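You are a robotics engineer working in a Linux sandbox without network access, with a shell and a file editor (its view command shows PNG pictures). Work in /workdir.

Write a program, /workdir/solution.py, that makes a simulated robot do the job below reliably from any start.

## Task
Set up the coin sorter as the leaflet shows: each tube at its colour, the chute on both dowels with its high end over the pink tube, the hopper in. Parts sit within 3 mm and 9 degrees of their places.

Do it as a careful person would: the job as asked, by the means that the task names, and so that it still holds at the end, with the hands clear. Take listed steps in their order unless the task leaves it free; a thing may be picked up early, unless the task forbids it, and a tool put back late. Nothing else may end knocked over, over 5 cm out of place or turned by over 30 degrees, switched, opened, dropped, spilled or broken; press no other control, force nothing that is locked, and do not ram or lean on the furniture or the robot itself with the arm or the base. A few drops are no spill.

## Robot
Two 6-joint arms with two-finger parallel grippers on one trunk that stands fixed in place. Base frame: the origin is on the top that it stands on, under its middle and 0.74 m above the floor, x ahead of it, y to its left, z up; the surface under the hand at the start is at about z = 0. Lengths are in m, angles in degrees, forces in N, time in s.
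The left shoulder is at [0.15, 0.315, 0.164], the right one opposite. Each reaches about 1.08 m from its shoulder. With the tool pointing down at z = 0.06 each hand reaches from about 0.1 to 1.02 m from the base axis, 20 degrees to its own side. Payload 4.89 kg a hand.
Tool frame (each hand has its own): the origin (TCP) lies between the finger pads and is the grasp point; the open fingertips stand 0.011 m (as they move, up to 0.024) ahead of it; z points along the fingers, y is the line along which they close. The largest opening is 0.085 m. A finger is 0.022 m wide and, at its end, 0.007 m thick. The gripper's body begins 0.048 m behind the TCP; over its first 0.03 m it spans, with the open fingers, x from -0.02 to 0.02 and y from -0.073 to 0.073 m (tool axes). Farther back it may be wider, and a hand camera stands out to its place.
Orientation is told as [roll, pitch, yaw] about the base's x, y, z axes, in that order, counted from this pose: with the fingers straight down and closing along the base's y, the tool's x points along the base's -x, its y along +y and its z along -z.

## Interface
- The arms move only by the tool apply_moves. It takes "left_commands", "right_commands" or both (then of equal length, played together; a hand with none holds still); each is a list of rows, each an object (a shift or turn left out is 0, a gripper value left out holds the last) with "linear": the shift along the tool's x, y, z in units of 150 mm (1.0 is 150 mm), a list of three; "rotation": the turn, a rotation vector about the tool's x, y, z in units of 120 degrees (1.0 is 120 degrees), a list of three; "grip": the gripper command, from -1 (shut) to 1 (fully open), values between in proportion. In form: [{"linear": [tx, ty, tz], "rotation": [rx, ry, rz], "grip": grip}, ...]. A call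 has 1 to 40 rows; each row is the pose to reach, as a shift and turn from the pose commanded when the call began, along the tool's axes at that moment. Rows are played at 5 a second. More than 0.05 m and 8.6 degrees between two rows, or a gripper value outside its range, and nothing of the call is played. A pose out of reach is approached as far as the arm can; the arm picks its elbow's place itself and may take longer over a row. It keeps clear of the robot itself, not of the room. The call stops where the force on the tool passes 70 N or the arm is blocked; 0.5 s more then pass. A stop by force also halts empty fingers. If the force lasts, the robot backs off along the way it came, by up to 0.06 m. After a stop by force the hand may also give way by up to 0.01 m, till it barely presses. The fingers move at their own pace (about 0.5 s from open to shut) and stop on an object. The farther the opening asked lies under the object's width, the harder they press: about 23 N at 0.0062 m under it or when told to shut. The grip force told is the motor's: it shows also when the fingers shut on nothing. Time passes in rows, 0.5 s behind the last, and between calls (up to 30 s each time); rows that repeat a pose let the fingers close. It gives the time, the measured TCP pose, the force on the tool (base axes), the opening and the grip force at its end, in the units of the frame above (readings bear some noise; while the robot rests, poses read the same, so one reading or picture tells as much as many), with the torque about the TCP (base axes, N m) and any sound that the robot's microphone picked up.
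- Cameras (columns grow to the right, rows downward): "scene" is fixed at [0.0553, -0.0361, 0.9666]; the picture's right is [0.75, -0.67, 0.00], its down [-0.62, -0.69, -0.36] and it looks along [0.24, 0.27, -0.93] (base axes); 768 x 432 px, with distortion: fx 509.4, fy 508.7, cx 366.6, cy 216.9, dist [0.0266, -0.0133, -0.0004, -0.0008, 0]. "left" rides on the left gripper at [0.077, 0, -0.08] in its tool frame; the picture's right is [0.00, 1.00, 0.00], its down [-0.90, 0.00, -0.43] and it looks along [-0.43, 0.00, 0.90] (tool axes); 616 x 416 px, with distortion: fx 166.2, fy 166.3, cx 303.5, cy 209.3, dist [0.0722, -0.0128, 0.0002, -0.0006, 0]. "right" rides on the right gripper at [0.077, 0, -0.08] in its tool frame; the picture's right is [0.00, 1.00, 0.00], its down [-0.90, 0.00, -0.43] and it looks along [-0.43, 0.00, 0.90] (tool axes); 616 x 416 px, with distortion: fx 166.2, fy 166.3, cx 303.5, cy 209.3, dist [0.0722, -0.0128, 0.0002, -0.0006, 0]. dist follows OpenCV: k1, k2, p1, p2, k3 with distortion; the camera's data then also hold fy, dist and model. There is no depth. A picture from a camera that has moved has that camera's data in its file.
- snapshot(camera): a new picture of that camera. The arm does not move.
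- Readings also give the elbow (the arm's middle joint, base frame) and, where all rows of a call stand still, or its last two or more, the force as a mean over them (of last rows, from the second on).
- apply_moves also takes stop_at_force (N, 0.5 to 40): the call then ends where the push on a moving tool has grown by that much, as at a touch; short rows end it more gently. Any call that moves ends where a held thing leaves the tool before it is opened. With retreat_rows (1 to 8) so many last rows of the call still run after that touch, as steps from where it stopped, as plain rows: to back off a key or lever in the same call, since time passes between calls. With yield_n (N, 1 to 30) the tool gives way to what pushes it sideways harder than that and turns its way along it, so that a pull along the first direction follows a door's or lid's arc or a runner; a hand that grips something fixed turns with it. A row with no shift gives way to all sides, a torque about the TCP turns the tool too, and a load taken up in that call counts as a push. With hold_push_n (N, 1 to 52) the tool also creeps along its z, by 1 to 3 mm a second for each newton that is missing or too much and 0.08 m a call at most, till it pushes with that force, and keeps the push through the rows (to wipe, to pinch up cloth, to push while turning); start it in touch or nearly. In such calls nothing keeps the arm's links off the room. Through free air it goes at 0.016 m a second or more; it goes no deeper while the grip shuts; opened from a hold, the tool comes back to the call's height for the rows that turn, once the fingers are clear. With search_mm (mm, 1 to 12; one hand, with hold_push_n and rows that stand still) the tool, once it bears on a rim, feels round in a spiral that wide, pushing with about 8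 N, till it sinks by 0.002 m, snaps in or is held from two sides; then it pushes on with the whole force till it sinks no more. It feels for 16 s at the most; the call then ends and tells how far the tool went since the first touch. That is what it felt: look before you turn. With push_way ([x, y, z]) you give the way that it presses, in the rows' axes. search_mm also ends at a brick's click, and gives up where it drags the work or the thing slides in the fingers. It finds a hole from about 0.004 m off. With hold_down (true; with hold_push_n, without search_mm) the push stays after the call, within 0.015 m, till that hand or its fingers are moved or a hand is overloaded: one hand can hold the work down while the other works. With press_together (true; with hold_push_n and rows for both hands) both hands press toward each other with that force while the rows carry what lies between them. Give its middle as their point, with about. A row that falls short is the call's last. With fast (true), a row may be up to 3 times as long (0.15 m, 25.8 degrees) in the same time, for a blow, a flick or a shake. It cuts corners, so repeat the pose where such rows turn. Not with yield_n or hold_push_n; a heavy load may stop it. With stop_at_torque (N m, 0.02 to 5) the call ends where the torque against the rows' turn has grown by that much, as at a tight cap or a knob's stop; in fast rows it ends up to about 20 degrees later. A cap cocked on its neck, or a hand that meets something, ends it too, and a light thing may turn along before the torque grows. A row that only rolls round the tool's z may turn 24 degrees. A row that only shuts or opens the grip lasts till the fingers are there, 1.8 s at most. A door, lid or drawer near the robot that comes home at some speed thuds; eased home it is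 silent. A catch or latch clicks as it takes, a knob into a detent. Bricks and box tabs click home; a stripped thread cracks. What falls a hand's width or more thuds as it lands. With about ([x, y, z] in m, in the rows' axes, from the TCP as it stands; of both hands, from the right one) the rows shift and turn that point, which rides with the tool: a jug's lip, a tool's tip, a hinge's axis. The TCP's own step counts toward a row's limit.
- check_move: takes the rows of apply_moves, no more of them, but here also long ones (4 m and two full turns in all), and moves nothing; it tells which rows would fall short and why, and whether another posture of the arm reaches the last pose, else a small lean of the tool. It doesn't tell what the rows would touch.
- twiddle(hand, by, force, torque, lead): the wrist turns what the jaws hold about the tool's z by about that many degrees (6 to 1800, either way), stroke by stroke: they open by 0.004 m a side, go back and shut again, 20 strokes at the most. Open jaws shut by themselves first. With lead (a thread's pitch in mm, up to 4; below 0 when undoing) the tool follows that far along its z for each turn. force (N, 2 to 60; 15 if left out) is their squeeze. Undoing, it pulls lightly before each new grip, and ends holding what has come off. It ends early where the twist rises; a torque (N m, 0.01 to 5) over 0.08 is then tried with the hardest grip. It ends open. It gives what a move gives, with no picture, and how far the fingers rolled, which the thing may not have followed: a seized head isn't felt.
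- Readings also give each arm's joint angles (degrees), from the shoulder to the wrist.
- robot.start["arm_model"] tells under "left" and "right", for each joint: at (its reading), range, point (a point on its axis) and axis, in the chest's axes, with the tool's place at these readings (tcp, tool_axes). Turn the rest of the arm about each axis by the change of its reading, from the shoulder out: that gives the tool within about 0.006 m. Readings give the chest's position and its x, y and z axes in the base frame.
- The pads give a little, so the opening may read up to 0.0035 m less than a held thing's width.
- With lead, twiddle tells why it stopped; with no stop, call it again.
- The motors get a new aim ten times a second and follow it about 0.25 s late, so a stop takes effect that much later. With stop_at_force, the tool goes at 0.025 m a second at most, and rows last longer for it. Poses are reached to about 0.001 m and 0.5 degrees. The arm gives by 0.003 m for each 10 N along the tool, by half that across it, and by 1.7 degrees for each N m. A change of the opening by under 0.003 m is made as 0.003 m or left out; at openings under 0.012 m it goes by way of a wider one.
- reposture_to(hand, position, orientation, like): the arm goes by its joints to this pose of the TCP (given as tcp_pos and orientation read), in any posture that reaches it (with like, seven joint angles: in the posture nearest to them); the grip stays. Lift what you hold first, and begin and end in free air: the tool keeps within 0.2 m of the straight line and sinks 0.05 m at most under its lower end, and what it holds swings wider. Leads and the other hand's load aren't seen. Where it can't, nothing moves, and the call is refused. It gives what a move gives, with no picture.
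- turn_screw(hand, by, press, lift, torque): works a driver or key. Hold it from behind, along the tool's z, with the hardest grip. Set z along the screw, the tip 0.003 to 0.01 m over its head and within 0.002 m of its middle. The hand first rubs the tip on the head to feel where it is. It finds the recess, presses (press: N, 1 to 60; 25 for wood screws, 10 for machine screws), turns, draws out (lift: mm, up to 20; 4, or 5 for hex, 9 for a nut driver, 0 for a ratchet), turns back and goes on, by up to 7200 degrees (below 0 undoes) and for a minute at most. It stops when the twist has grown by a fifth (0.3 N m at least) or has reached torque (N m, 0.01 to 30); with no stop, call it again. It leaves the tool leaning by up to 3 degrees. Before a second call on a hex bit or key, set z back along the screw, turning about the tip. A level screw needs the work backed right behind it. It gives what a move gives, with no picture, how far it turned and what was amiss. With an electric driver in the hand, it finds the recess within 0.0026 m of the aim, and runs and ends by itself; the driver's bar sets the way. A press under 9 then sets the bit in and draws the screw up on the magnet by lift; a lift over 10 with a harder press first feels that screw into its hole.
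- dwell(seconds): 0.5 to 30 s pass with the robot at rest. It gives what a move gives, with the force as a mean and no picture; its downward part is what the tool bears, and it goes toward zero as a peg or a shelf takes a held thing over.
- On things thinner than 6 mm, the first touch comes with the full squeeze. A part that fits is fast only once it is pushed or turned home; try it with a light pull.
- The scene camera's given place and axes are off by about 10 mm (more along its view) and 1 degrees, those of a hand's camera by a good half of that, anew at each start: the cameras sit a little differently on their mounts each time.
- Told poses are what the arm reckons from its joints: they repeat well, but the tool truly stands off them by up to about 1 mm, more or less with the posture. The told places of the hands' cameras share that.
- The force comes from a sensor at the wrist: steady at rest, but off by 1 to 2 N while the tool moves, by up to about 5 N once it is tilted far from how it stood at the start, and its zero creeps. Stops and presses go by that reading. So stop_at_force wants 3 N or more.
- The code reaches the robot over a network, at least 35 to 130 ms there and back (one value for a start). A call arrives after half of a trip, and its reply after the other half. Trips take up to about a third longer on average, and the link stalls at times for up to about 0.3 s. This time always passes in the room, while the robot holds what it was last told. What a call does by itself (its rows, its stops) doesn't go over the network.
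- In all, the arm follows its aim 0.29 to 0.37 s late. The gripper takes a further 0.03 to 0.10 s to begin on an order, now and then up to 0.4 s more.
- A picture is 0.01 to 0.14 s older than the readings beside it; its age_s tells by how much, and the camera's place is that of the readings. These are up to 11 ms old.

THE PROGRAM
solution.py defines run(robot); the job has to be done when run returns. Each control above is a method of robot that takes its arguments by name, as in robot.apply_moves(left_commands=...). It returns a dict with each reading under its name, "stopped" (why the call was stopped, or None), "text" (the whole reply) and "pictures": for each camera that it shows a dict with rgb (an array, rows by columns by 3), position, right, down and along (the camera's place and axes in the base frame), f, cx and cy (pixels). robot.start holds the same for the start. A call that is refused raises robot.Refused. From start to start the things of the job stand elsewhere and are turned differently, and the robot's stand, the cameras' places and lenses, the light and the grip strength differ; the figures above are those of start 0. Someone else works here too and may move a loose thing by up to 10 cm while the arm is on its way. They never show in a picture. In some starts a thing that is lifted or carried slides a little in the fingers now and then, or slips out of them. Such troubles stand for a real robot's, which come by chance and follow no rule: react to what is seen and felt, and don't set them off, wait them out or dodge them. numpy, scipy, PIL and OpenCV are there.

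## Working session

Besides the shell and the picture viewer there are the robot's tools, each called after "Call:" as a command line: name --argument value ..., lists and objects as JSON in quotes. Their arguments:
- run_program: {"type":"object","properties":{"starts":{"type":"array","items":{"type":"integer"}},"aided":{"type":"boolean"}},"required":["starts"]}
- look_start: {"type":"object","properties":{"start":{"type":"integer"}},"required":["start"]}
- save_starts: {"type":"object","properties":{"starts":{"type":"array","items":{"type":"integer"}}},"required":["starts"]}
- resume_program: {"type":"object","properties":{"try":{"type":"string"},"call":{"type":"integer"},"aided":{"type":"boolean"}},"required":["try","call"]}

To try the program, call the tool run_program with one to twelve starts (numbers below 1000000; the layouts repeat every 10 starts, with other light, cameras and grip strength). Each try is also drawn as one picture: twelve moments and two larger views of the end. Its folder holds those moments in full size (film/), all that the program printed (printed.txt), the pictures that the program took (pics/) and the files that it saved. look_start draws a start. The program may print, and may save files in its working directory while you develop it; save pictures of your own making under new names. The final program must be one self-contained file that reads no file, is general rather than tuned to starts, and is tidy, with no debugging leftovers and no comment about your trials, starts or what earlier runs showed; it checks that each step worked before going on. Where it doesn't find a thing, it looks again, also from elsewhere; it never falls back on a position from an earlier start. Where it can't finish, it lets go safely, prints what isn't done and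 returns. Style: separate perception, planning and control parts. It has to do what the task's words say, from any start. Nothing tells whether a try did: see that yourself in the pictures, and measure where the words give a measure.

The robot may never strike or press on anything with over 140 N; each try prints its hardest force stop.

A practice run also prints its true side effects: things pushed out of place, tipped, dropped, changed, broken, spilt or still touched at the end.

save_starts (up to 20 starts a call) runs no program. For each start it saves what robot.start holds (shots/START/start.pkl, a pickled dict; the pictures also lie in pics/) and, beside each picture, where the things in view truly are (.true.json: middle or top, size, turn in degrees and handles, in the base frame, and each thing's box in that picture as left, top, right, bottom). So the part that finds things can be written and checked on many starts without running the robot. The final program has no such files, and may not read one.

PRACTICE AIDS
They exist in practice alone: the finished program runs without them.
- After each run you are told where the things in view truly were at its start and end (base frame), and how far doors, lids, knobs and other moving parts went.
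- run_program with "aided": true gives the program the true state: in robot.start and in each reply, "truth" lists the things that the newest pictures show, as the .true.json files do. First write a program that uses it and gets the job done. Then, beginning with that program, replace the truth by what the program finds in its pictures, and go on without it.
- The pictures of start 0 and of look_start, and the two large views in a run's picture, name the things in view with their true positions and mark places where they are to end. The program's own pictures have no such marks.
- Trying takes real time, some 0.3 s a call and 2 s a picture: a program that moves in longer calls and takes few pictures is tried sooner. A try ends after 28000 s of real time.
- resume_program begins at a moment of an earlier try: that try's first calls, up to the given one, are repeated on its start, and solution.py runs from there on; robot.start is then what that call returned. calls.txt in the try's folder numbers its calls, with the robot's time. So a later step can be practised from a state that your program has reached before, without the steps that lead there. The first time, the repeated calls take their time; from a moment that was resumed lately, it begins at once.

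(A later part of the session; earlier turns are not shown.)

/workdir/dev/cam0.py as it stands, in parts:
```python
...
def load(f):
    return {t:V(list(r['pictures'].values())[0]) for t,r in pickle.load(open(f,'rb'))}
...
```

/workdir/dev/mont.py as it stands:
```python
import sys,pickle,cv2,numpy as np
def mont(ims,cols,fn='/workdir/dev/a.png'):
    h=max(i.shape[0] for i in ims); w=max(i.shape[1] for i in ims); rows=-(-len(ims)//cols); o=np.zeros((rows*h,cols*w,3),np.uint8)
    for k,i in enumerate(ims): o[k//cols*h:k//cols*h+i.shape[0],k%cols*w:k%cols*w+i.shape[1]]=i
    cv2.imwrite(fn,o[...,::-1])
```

```bash
cd /workdir/dev; python -c "
from mont import *
l=dict(pickle.load(open('../runs/006_start0/log.pkl','rb')))
mont([l[k]['pictures']['right']['rgb'] for k in ['hover1','at1','over1','chat','chover','hhover']],2)
l=dict(pickle.load(open('../runs/004_start0/log.pkl','rb')))
mont([list(l[k]['pictures'].values())[0]['rgb'] for k in ['base0','tubes0','hop','chute0','ov','leaf1']],2,'b.png')
"
```

```text
(no output)
```

View /workdir/dev/a.png

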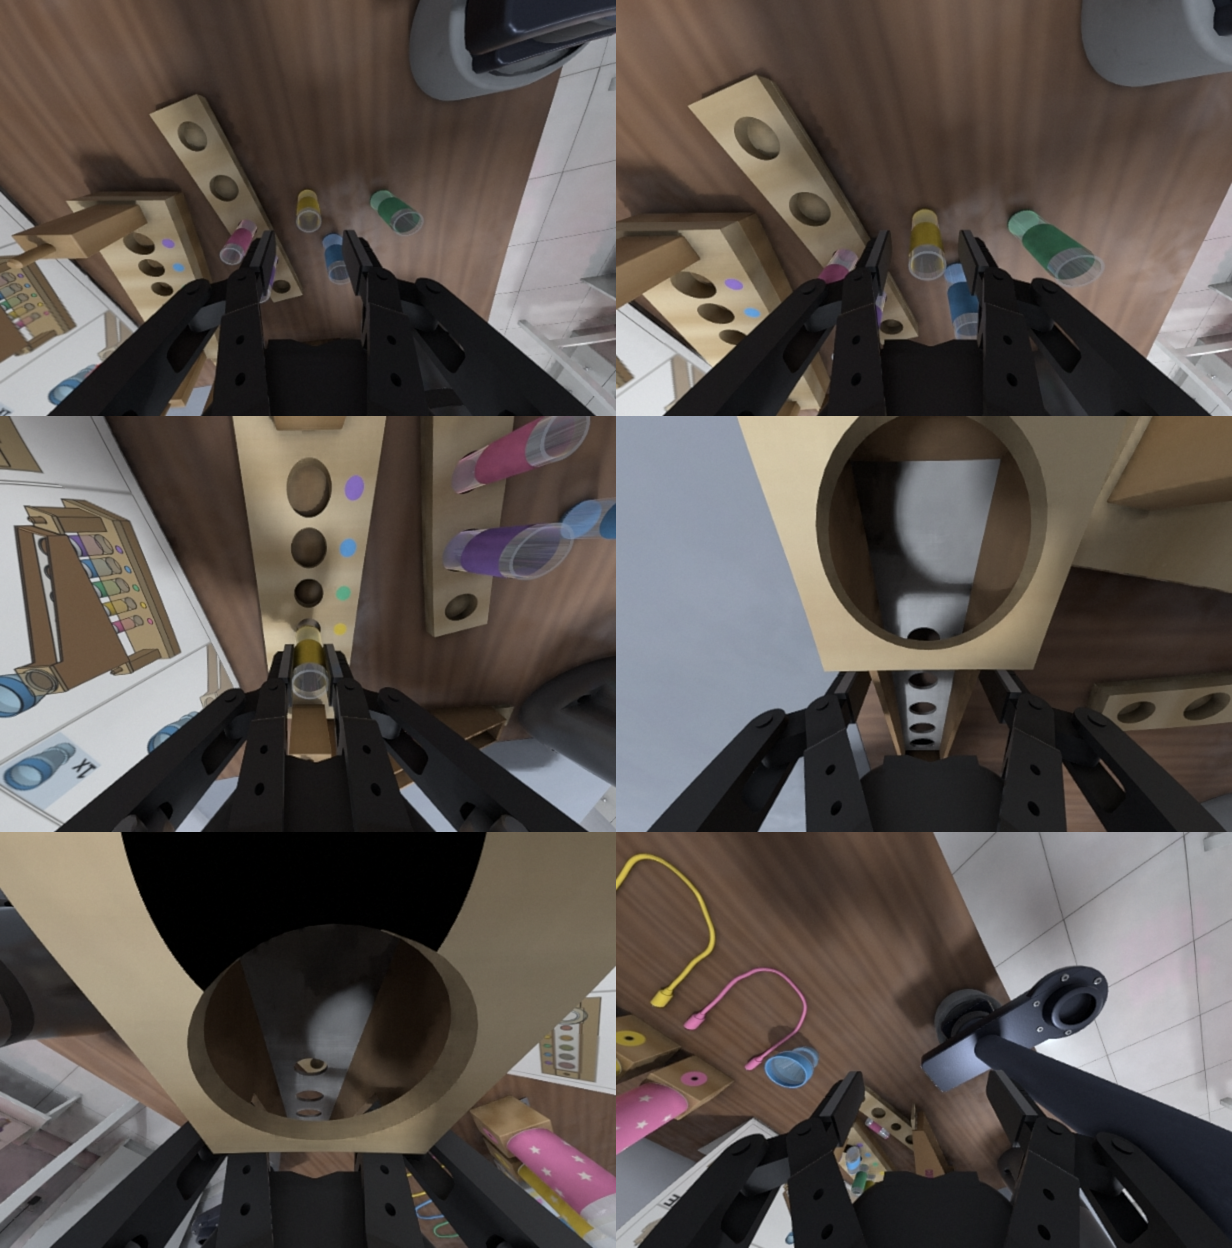

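View /workdir/dev/b.png

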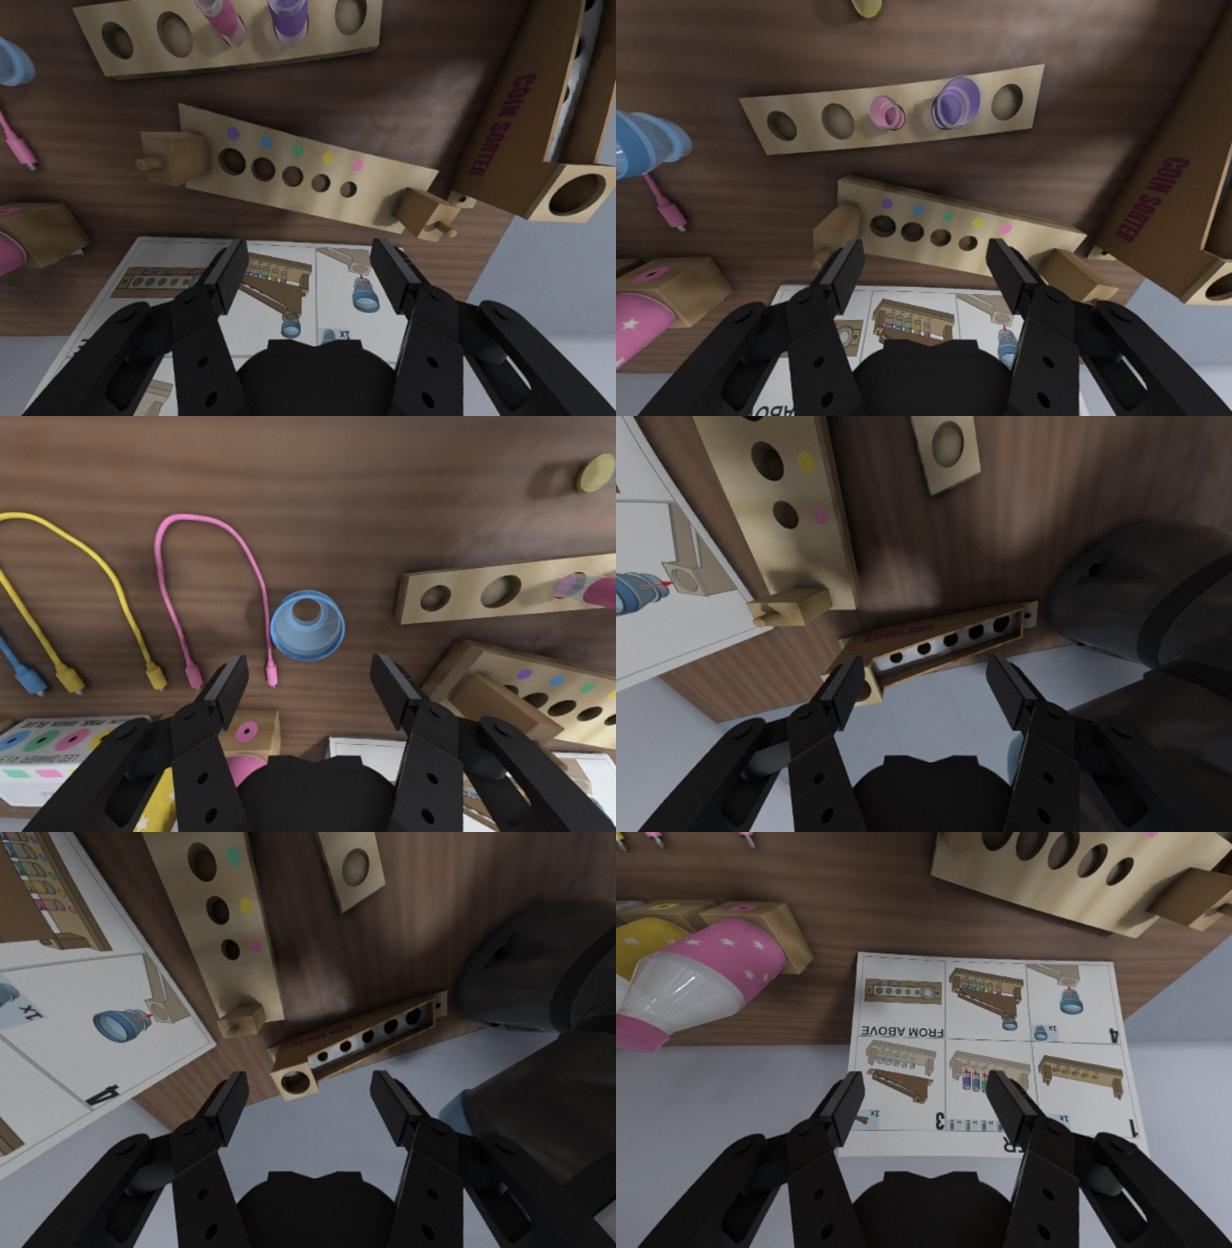

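```bash
cd /workdir/dev; python -c "
from mont import *
l=dict(pickle.load(open('../runs/006_start0/log.pkl','rb')))
def c(l,k,x,y,h,Z=None):
    im=list(l[k]['pictures'].values())[0]['rgb'][y-h:y+h,x-h:x+h]; return cv2.resize(im,(300,300),interpolation=cv2.INTER_CUBIC)
ims=[c(l,k,308,240,55) for k in ['at1','held1','over1','over2','over3','at4','over4','held0']]
l7=dict(pickle.load(open('../runs/007_start0/log.pkl','rb')))
ims+=[c(l7,k,308,220,80) for k in ['h0','h1','h2','h3']]
l4=dict(pickle.load(open('../runs/004_start0/log.pkl','rb')))
ims+=[c(l4,'base0',160,160,35),c(l4,'base0',435,220,35),c(l4,'leaf1',560,70,50),c(l4,'chute0',400,200,35)]
mont(ims,4)
"
```

```text
(no output)
```

View /workdir/dev/a.png

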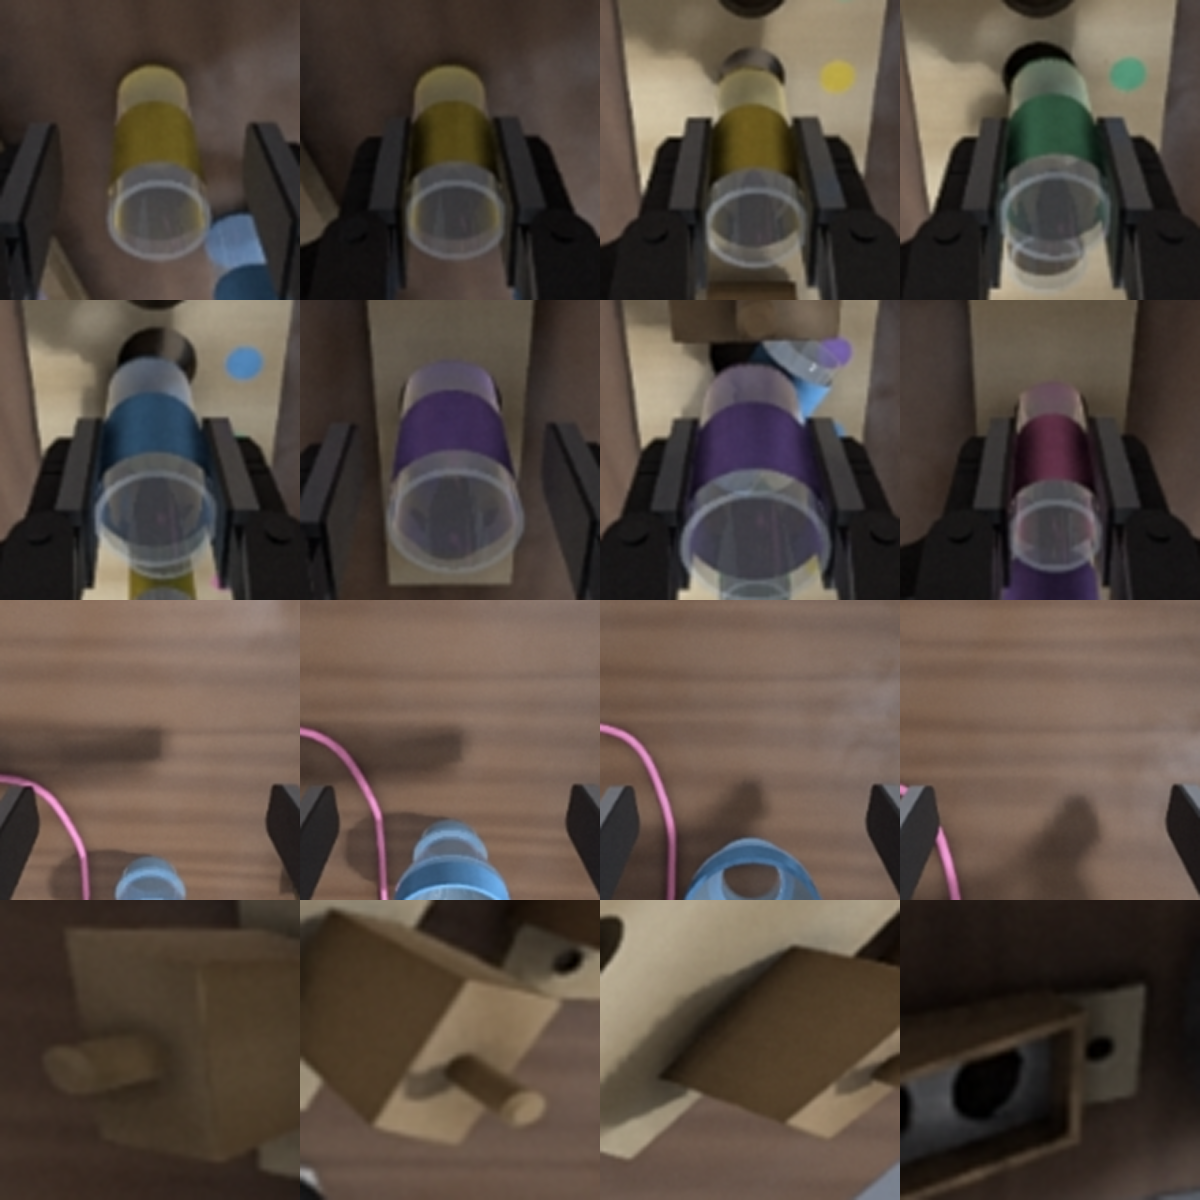

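```bash
cd /workdir; cat > src/a_geometry.py <<'EOF'
"""Sets up the coin sorter: five tubes at their colours, the chute on its dowels, the hopper in.

The file has these parts: geometry, models, perception, planning, control and the job itself.
Poses are 4 x 4 matrices in the base frame, lengths are in metres and angles in degrees.
"""
from collections import Counter, namedtuple
from copy import copy
from functools import cached_property, lru_cache
from itertools import product

import cv2
import numpy as np
from scipy.spatial import ConvexHull
from scipy.spatial.transform import Rotation

# ======================================================================================
# Geometry
# ======================================================================================

AHEAD, LEFT, UP = np.eye(3)
TOOL_DOWN = np.diag([-1.0, 1.0, -1.0, 1.0])


def frame(rotation=np.eye(3), position=(0, 0, 0)):
    rotation, position = np.asarray(rotation, float), np.asarray(position, float)
    pose = np.zeros(np.broadcast_shapes(rotation.shape[:-2], position.shape[:-1]) + (4, 4))
    pose[..., :3, :3], pose[..., :3, 3], pose[..., 3, 3] = rotation, position, 1
    return pose


def shift(x=0.0, y=0.0, z=0.0):
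    return frame(position=np.stack(np.broadcast_arrays(x, y, z), -1))


def motion(step):
    """The pose of a shift and a rotation vector, given as six numbers (or rows of six)."""
    step = np.asarray(step, float)
    return frame(Rotation.from_rotvec(step[..., 3:], degrees=True).as_matrix(), step[..., :3])


def turn(axis, angle):
    return motion(np.multiply.outer(angle, np.r_[0, 0, 0, axis]))


def step_of(pose):
    rotation = Rotation.from_matrix(pose[..., :3, :3]).as_rotvec(degrees=True)
    return np.concatenate([pose[..., :3, 3], rotation], -1)


def invert(pose):
    return np.linalg.inv(pose)


def place_of(pose):
    return pose[..., :3, 3]


def carry(pose, points):
    """Points given in a pose's own frame, in the outer frame; one set for each pose."""
    points = np.asarray(points, float)
    if pose.ndim == 2:
        return points @ pose[:3, :3].T + pose[:3, 3]
    return points @ pose[:, :3, :3].transpose(0, 2, 1) + pose[:, None, :3, 3]


def dot(a, b):
    return np.sum(a * b, -1)


def length(vectors):
    return np.sqrt(dot(vectors, vectors))


def unit(vectors):
    vectors = np.asarray(vectors, float)
    return vectors / np.maximum(length(vectors), 1e-12)[..., None]


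def angle_between(a, b):
    return np.degrees(np.arccos(np.clip(dot(unit(a), unit(b)), -1, 1)))


def bearing(vectors):
    return np.degrees(np.arctan2(vectors[..., 1], vectors[..., 0]))


def wrap(angles):
    return (angles + 180) % 360 - 180


def tilt_of(pose):
    return angle_between(pose[..., :3, 2], UP)


def gap(a, b):
    """Distance and angle between two poses."""
    step = step_of(invert(a) @ b)
    return length(step[..., :3]), length(step[..., 3:])


def swing(a, b):
    """The shortest turn that takes direction a to direction b."""
    return turn(unit(np.cross(a, b) + 1e-9 * np.cross(a, (0.6, 0.8, 0))), angle_between(a, b))


def straight(a, b, pitch, angle=7.0):
    """Evenly spaced poses after a, up to b."""
    step = step_of(invert(a) @ b)
    count = int(np.ceil(max(length(step[:3]) / pitch, length(step[3:]) / angle, 1)))
    return a @ motion(np.arange(1, count + 1)[:, None] / count * step)


def ring(radius, z, count=12, x=0.0, y=0.0):
    angles = np.arange(count) * 2 * np.pi / count
    return np.c_[x + radius * np.cos(angles), y + radius * np.sin(angles), np.full(count, z)]


def grid(xs, ys, zs):
    return np.array(list(product(*map(np.atleast_1d, (xs, ys, zs)))), float)


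def both(value):
    return -value, value


class Solid:
    """The convex hull of some corners, for collision and line-of-sight tests."""

    BEVELS = unit(np.delete(grid(*[(-1, 0, 1)] * 3), 13, 0))

    def __init__(self, *corners):
        self.corners = np.vstack(corners)
        self.faces = np.unique(ConvexHull(self.corners).equations[:, :3].round(4) + 0.0, axis=0)
        self.planes = np.vstack([self.faces, self.BEVELS])
        self.offsets = (self.corners @ self.planes.T).max(0)

    @classmethod
    def box(cls, xs, ys, zs):
        return cls(grid(xs, ys, zs))

    @classmethod
    def rod(cls, a, b, radius):
        axis = np.subtract(b, a)
        return cls(ring(radius, 0), ring(radius, length(axis))).at(shift(*a) @ swing(UP, axis))

    def at(self, pose):
        moved, rotation = copy(self), pose[:3, :3].T
        moved.corners = carry(pose, self.corners)
        moved.faces, moved.planes = self.faces @ rotation, self.planes @ rotation
        moved.offsets = self.offsets + moved.planes @ place_of(pose)
        return moved

    def skin(self, pitch=0.009):
        """Points spread over the surface."""
        points = []
        for triangle in self.corners[ConvexHull(self.corners).simplices]:
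            count = int(length(triangle - np.roll(triangle, 1, 0)).max() / pitch) + 2
            a, b = np.triu_indices(count)
            points.append(np.c_[a, b - a, count - 1 - b] / (count - 1) @ triangle)
        points = np.vstack(points)
        return np.vstack([self.corners, points[np.unique(points // pitch, axis=0, return_index=True)[1]]])

    def distance(self, points):
        """A close lower bound of the points' signed distance from the surface."""
        return (points @ self.planes.T - self.offsets).max(-1)

    def entry(self, eye, rays, growth=0.0):
        """The multiple of each ray at which it enters the solid; infinite where it misses."""
        height = eye @ self.faces.T - self.offsets[:len(self.faces)] - growth
        sinking = 1e-12 - rays @ self.faces.T
        crossing = height / sinking
        enter = np.where(sinking > 0, crossing, 0).max(-1)
        leave = np.where(sinking > 0, np.inf, crossing).min(-1)
        return np.where(leave > enter, enter, np.inf)


def hidden(solids, eye, points, growth=0.0):
    rays = points - eye
    result = np.zeros(rays.shape[:-1], bool)
    for solid in solids:
        result |= solid.entry(eye, rays, growth) < 1
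    return result
EOF
cat dev/m4.py | head -60; cat dev/m5.py | head -40; cat dev/m7.py | head -40
```

```text
from fit0 import *
al=load('../runs/005_start0/log.pkl'); bp=pickle.load(open('basepar.pkl','rb'))
vs={k:v for k,v in al.items() if k.startswith('chute')}
def hit(C,P,planes):
    d=P-C; P=P-d/np.linalg.norm(d,axis=1)[:,None]*0.003; d=P-C
    t0=np.zeros(len(P)); t1=np.ones(len(P))
    for n,b in planes:
        n=np.array(n,float); den=d@n; num=b-C@n; t=num/np.where(abs(den)<1e-12,1e-12,den)
        t0=np.where(den<0,np.maximum(t0,t),t0); t1=np.where(den>=0,np.minimum(t1,t),t1)
    return t1>t0+0.003
def box(lo,hi): return [(s*np.eye(3)[i],s*(hi if s>0 else lo)[i]) for i in range(3) for s in(-1,1)]
def model(p,C):
    R,t=pose2(p['x'],p['y'],p['a']); C=(C-t)@R; E=[]
    hx,hw,hh=p['hx'],p['hw'],p['hh']
    E.append(circle([hx,0,hh],p['hr'],32))
    E+=[line([hx-hw,k*hw,hh],[hx+hw,k*hw,hh]) for k in(-1,1)]+[line([hx+k*hw,-hw,hh],[hx+k*hw,hw,hh]) for k in(-1,1)]
    W=p['W'];wi=p['wi']; zt=lambda x:p['w0']+p['ws']*x; xe=p['xe']; xs=p['xs']
    E+=[line([-.065,k*w,zt(-.065)],[xe-.004,k*w,zt(xe-.004)],24) for k in(-1,1) for w in(W,wi)]
    E+=[line([xe,-W,zt(xe)],[xe,W,zt(xe)])]
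    E+=[line([xs,k*W,0.005],[xs,k*W,.085]) for k in(-1,1)]
    for s in(-1,1):
        E.append(circle([s*p['dx'],0,p['th']],p['dr'],12)); tw=p['tw']; L=p['L']
        E+=[line([s*.118,k*tw,p['th']],[s*L,k*tw,p['th']],6) for k in(-1,1)]+[line([s*L,-tw,p['th']],[s*L,tw,p['th']])]
    n0=sum(len(e[0]) for e in E)
    for i in range(5):
        P,T=circle([0,0,0],p['r%d'%i],16); a=np.arctan(p['rs']); Rr=Rot.from_euler('y',-a).as_matrix(); x=p['ox']+.036*i
        E.append((P@Rr.T+[x,0,p['rz']+p['rs']*x],T@Rr.T))
    P=np.vstack([e[0] for e in E]);T=np.vstack([e[1] for e in E]); vis=~hit(C,P,box([hx-hw,-hw,hh-.004],[hx+hw,hw,hh-.0003]))
    top=[((-p['ws'],0,1),p['w0']-.0005)]
    for lo,hi in [([xs,-W+.0003,0],[xe,-wi-.0003,.09]),([xs,wi+.0003,0],[xe,W-.0003,.09]),([xs+.0003,-wi,0],[xs+.003,wi,.09]),([xe-.003,-wi,0],[xe-.0003,wi,.09])]:
        vis&=~hit(C,P,box(lo,hi)+top)
    return P@R.T+t,T@R.T,vis
par=dict(x=.2925,y=.414,a=np.radians(176),hx=-.091,hw=.024,hh=.092,hr=.018,W=.021,wi=.018,w0=.054,ws=-.29,xe=.115,xs=-.115,dx=.13,th=.005,dr=.0045,tw=.019,L=.142,ox=-.052,rz=.038,rs=-.29)
for i in range(5): par['r%d'%i]=.0085+.0012*i
for i in range(9): par['c%d'%i]=bp['c%d'%i]
par=fit(vs,model,par,['x','y','a','rz','w0'],(6,4))
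free=[k for k in par if k[0]!='c']
par=fit(vs,model,par,free,(4,3,2,1.5,1.5),draw=['chute1','chute2','chute3','chute4','chute5','chute7'])
vs={k:v for k,v in al.items() if k.startswith('tube')}
def tmodel(p,C):
    c=np.array([p['x'],p['y']]); z=p['z']; r=p['r']; E=[circle([*c,z+.06],r,32),circle([*c,z+.06],p['ri'],32)]+sil(c,r,z+p['b0']+.002,z+p['b1']-.002,C,10); n=84
    E+=[circle([*c,z+p['b0']],r,32),circle([*c,z+p['b1']],r,32),circle([*c,z+p['f']],r,32)]
    P=np.vstack([e[0] for e in E]);T=np.vstack([e[1] for e in E]); vis=np.ones(len(P),bool)
    vis[n:]=(((P[:,:2]-c)*(C[:2]-P[:,:2])).sum(1)>0.2*r*np.linalg.norm(C[:2]-c))[n:]
    if np.linalg.norm(C[:2]-c)<0.04: vis[64:]=False
    return P,T,vis
for x,y,z,r in [(.245,.122,.005,.0103),(.165,.107,0,.0115),(.079,.132,0,.0126),(.147,.179,0,.014),(.241,.176,.005,.015)]:
    p=dict(x=x,y=y,z=z,r=r,ri=r-.002,b0=.024,b1=.052,f=0.); p.update({k:bp[k] for k in bp if k[0]=='c'})
    p=fit({k:v for k,v in vs.items() if int(k[4:])<8},tmodel,p,['x','y','z','r','ri','b0','b1','f'],(3,2,1.5,1),verbose=False)
def hmodel(p,C):
    c=np.array([p['x'],p['y']]); r=p['r']; E=[circle([*c,p['h']],r,48),circle([*c,p['h']],p['ri'],48)]+sil(c,r,p['b0']+.002,p['h']-.002,C,6); n=108
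    E+=[circle([*c,p['b0']],r,48),circle([*c,0],p['nr'],32)]
    P=np.vstack([e[0] for e in E]);T=np.vstack([e[1] for e in E]); vis=np.ones(len(P),bool)
    vis[n:]=(((P[:,:2]-c)*(C[:2]-P[:,:2])).sum(1)>0.2*r*np.linalg.norm(C[:2]-c))[n:]
    if np.linalg.norm(C[:2]-c)<0.04: vis[96:]=False
    if np.linalg.norm(C[:2]-c)<0.1: vis[156:]=False
    return P,T,vis
p=dict(x=.266,y=-.107,h=.055,r=.029,ri=.027,b0=.04,nr=.015);p.update({k:bp[k] for k in bp if k[0]=='c'})
im=cv2.imread('a.png')
p=fit({k:v for k,v in vs.items() if int(k[4:])>=7},hmodel,p,['x','y','h','r','ri','b0','nr'],(4,3,2,1.5,1),verbose=False,draw=['tube7','tube8','tube10','tube11'])
from fit0 import *
from mont import mont
vs=load('../runs/007_start0/log.pkl'); bp=pickle.load(open('basepar.pkl','rb')); c=np.array([bp['c%d'%i] for i in range(6)])
def view(v,ex,t,xr,yr,res,c,step,gain=1.5):
    ex=np.array(ex,float); R=np.column_stack([ex,[0,0,1],np.cross(ex,[0,0,1])]); im=rect(v,R,np.array(t),0,xr,yr,res,c)
    im=np.ascontiguousarray(np.clip(im*gain,0,255).astype(np.uint8))
    for x in np.arange(np.ceil(xr[0]/step)*step,xr[1],step):
        u=int(round((x-xr[0])/res)); cv2.line(im,(u,0),(u,6),(255,255,0)); cv2.putText(im,'%d'%round(x*1000),(u-10,18),0,0.3,(255,255,0))
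        for y in np.arange(np.ceil(yr[0]/step)*step,yr[1],step): cv2.circle(im,(u,im.shape[0]-1-int(round((y-yr[0])/res))),1,(255,0,0),-1)
    for y in np.arange(np.ceil(yr[0]/step)*step,yr[1],step):
        u=im.shape[0]-1-int(round((y-yr[0])/res)); cv2.putText(im,'%d'%round(y*1000),(2,u+3),0,0.3,(255,255,0))
    return im
z=np.zeros(6)
ims=[view(vs['g1'],[-1,0,0],[.3,.1,.3],(-.11,.11),(-.04,.18),.0005,z,.02,2),view(vs['g2'],[-1,0,0],[.3,.1,.3],(-.11,.11),(-.04,.18),.0005,z,.02,2),view(vs['g3'],[-1,0,0],[.3,.1,.3],(-.11,.11),(-.04,.18),.0005,z,.02,2),
view(vs['g1'],[1,0,0],[0,0,0],(-.25,.2),(-.03,.41),.001,z,.05),view(vs['st1'],[0,1,0],[0,0,0],(-.22,.22),(-.03,.41),.001,c,.05),view(vs['h1'],[0,1,0],[.2662,-.1075,0],(-.04,.04),(-.02,.066),.0002,c,.01,1.2)]
mont(ims,3)
import cam0
from fit0 import *
al=load('../runs/005_start0/log.pkl'); bp=pickle.load(open('basepar.pkl','rb'))
al.update(load('../runs/007_start0/log.pkl'))
vs={k:al[k] for k in['tube8','tube9','tube10','tube11','h0','h1','h2','h3']}
c=np.array([bp['c%d'%i] for i in range(6)])
from mont import mont
ims=[]
for k,v in vs.items():
    u=v.proj(np.array([.2662,-.1075,.035]),c); Z=4; h=48; x0,y0=int(u[0])-h,int(u[1])-h
    f=1 if k not in('h2','h3') else 1
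    im=cv2.resize(np.pad(v.rgb,((60,60),(60,60),(0,0)))[y0+60:y0+60+2*h,x0+60:x0+60+2*h],None,fx=Z,fy=Z,interpolation=cv2.INTER_CUBIC)
    for r,z,col in[(.029,.055,(255,0,0)),(.028,.041,(255,255,0)),(.0205,.012,(0,255,0)),(.0175,0,(255,0,255)),(.0155,0,(255,255,255))]:
        for q in v.proj(circle([.2662,-.1075,z],r,30)[0],c): cv2.circle(im,tuple(((q-[x0,y0]+.5)*Z-.5).round().astype(int).tolist()),1,col,-1)
    ims.append(im)
mont(ims,4)
```

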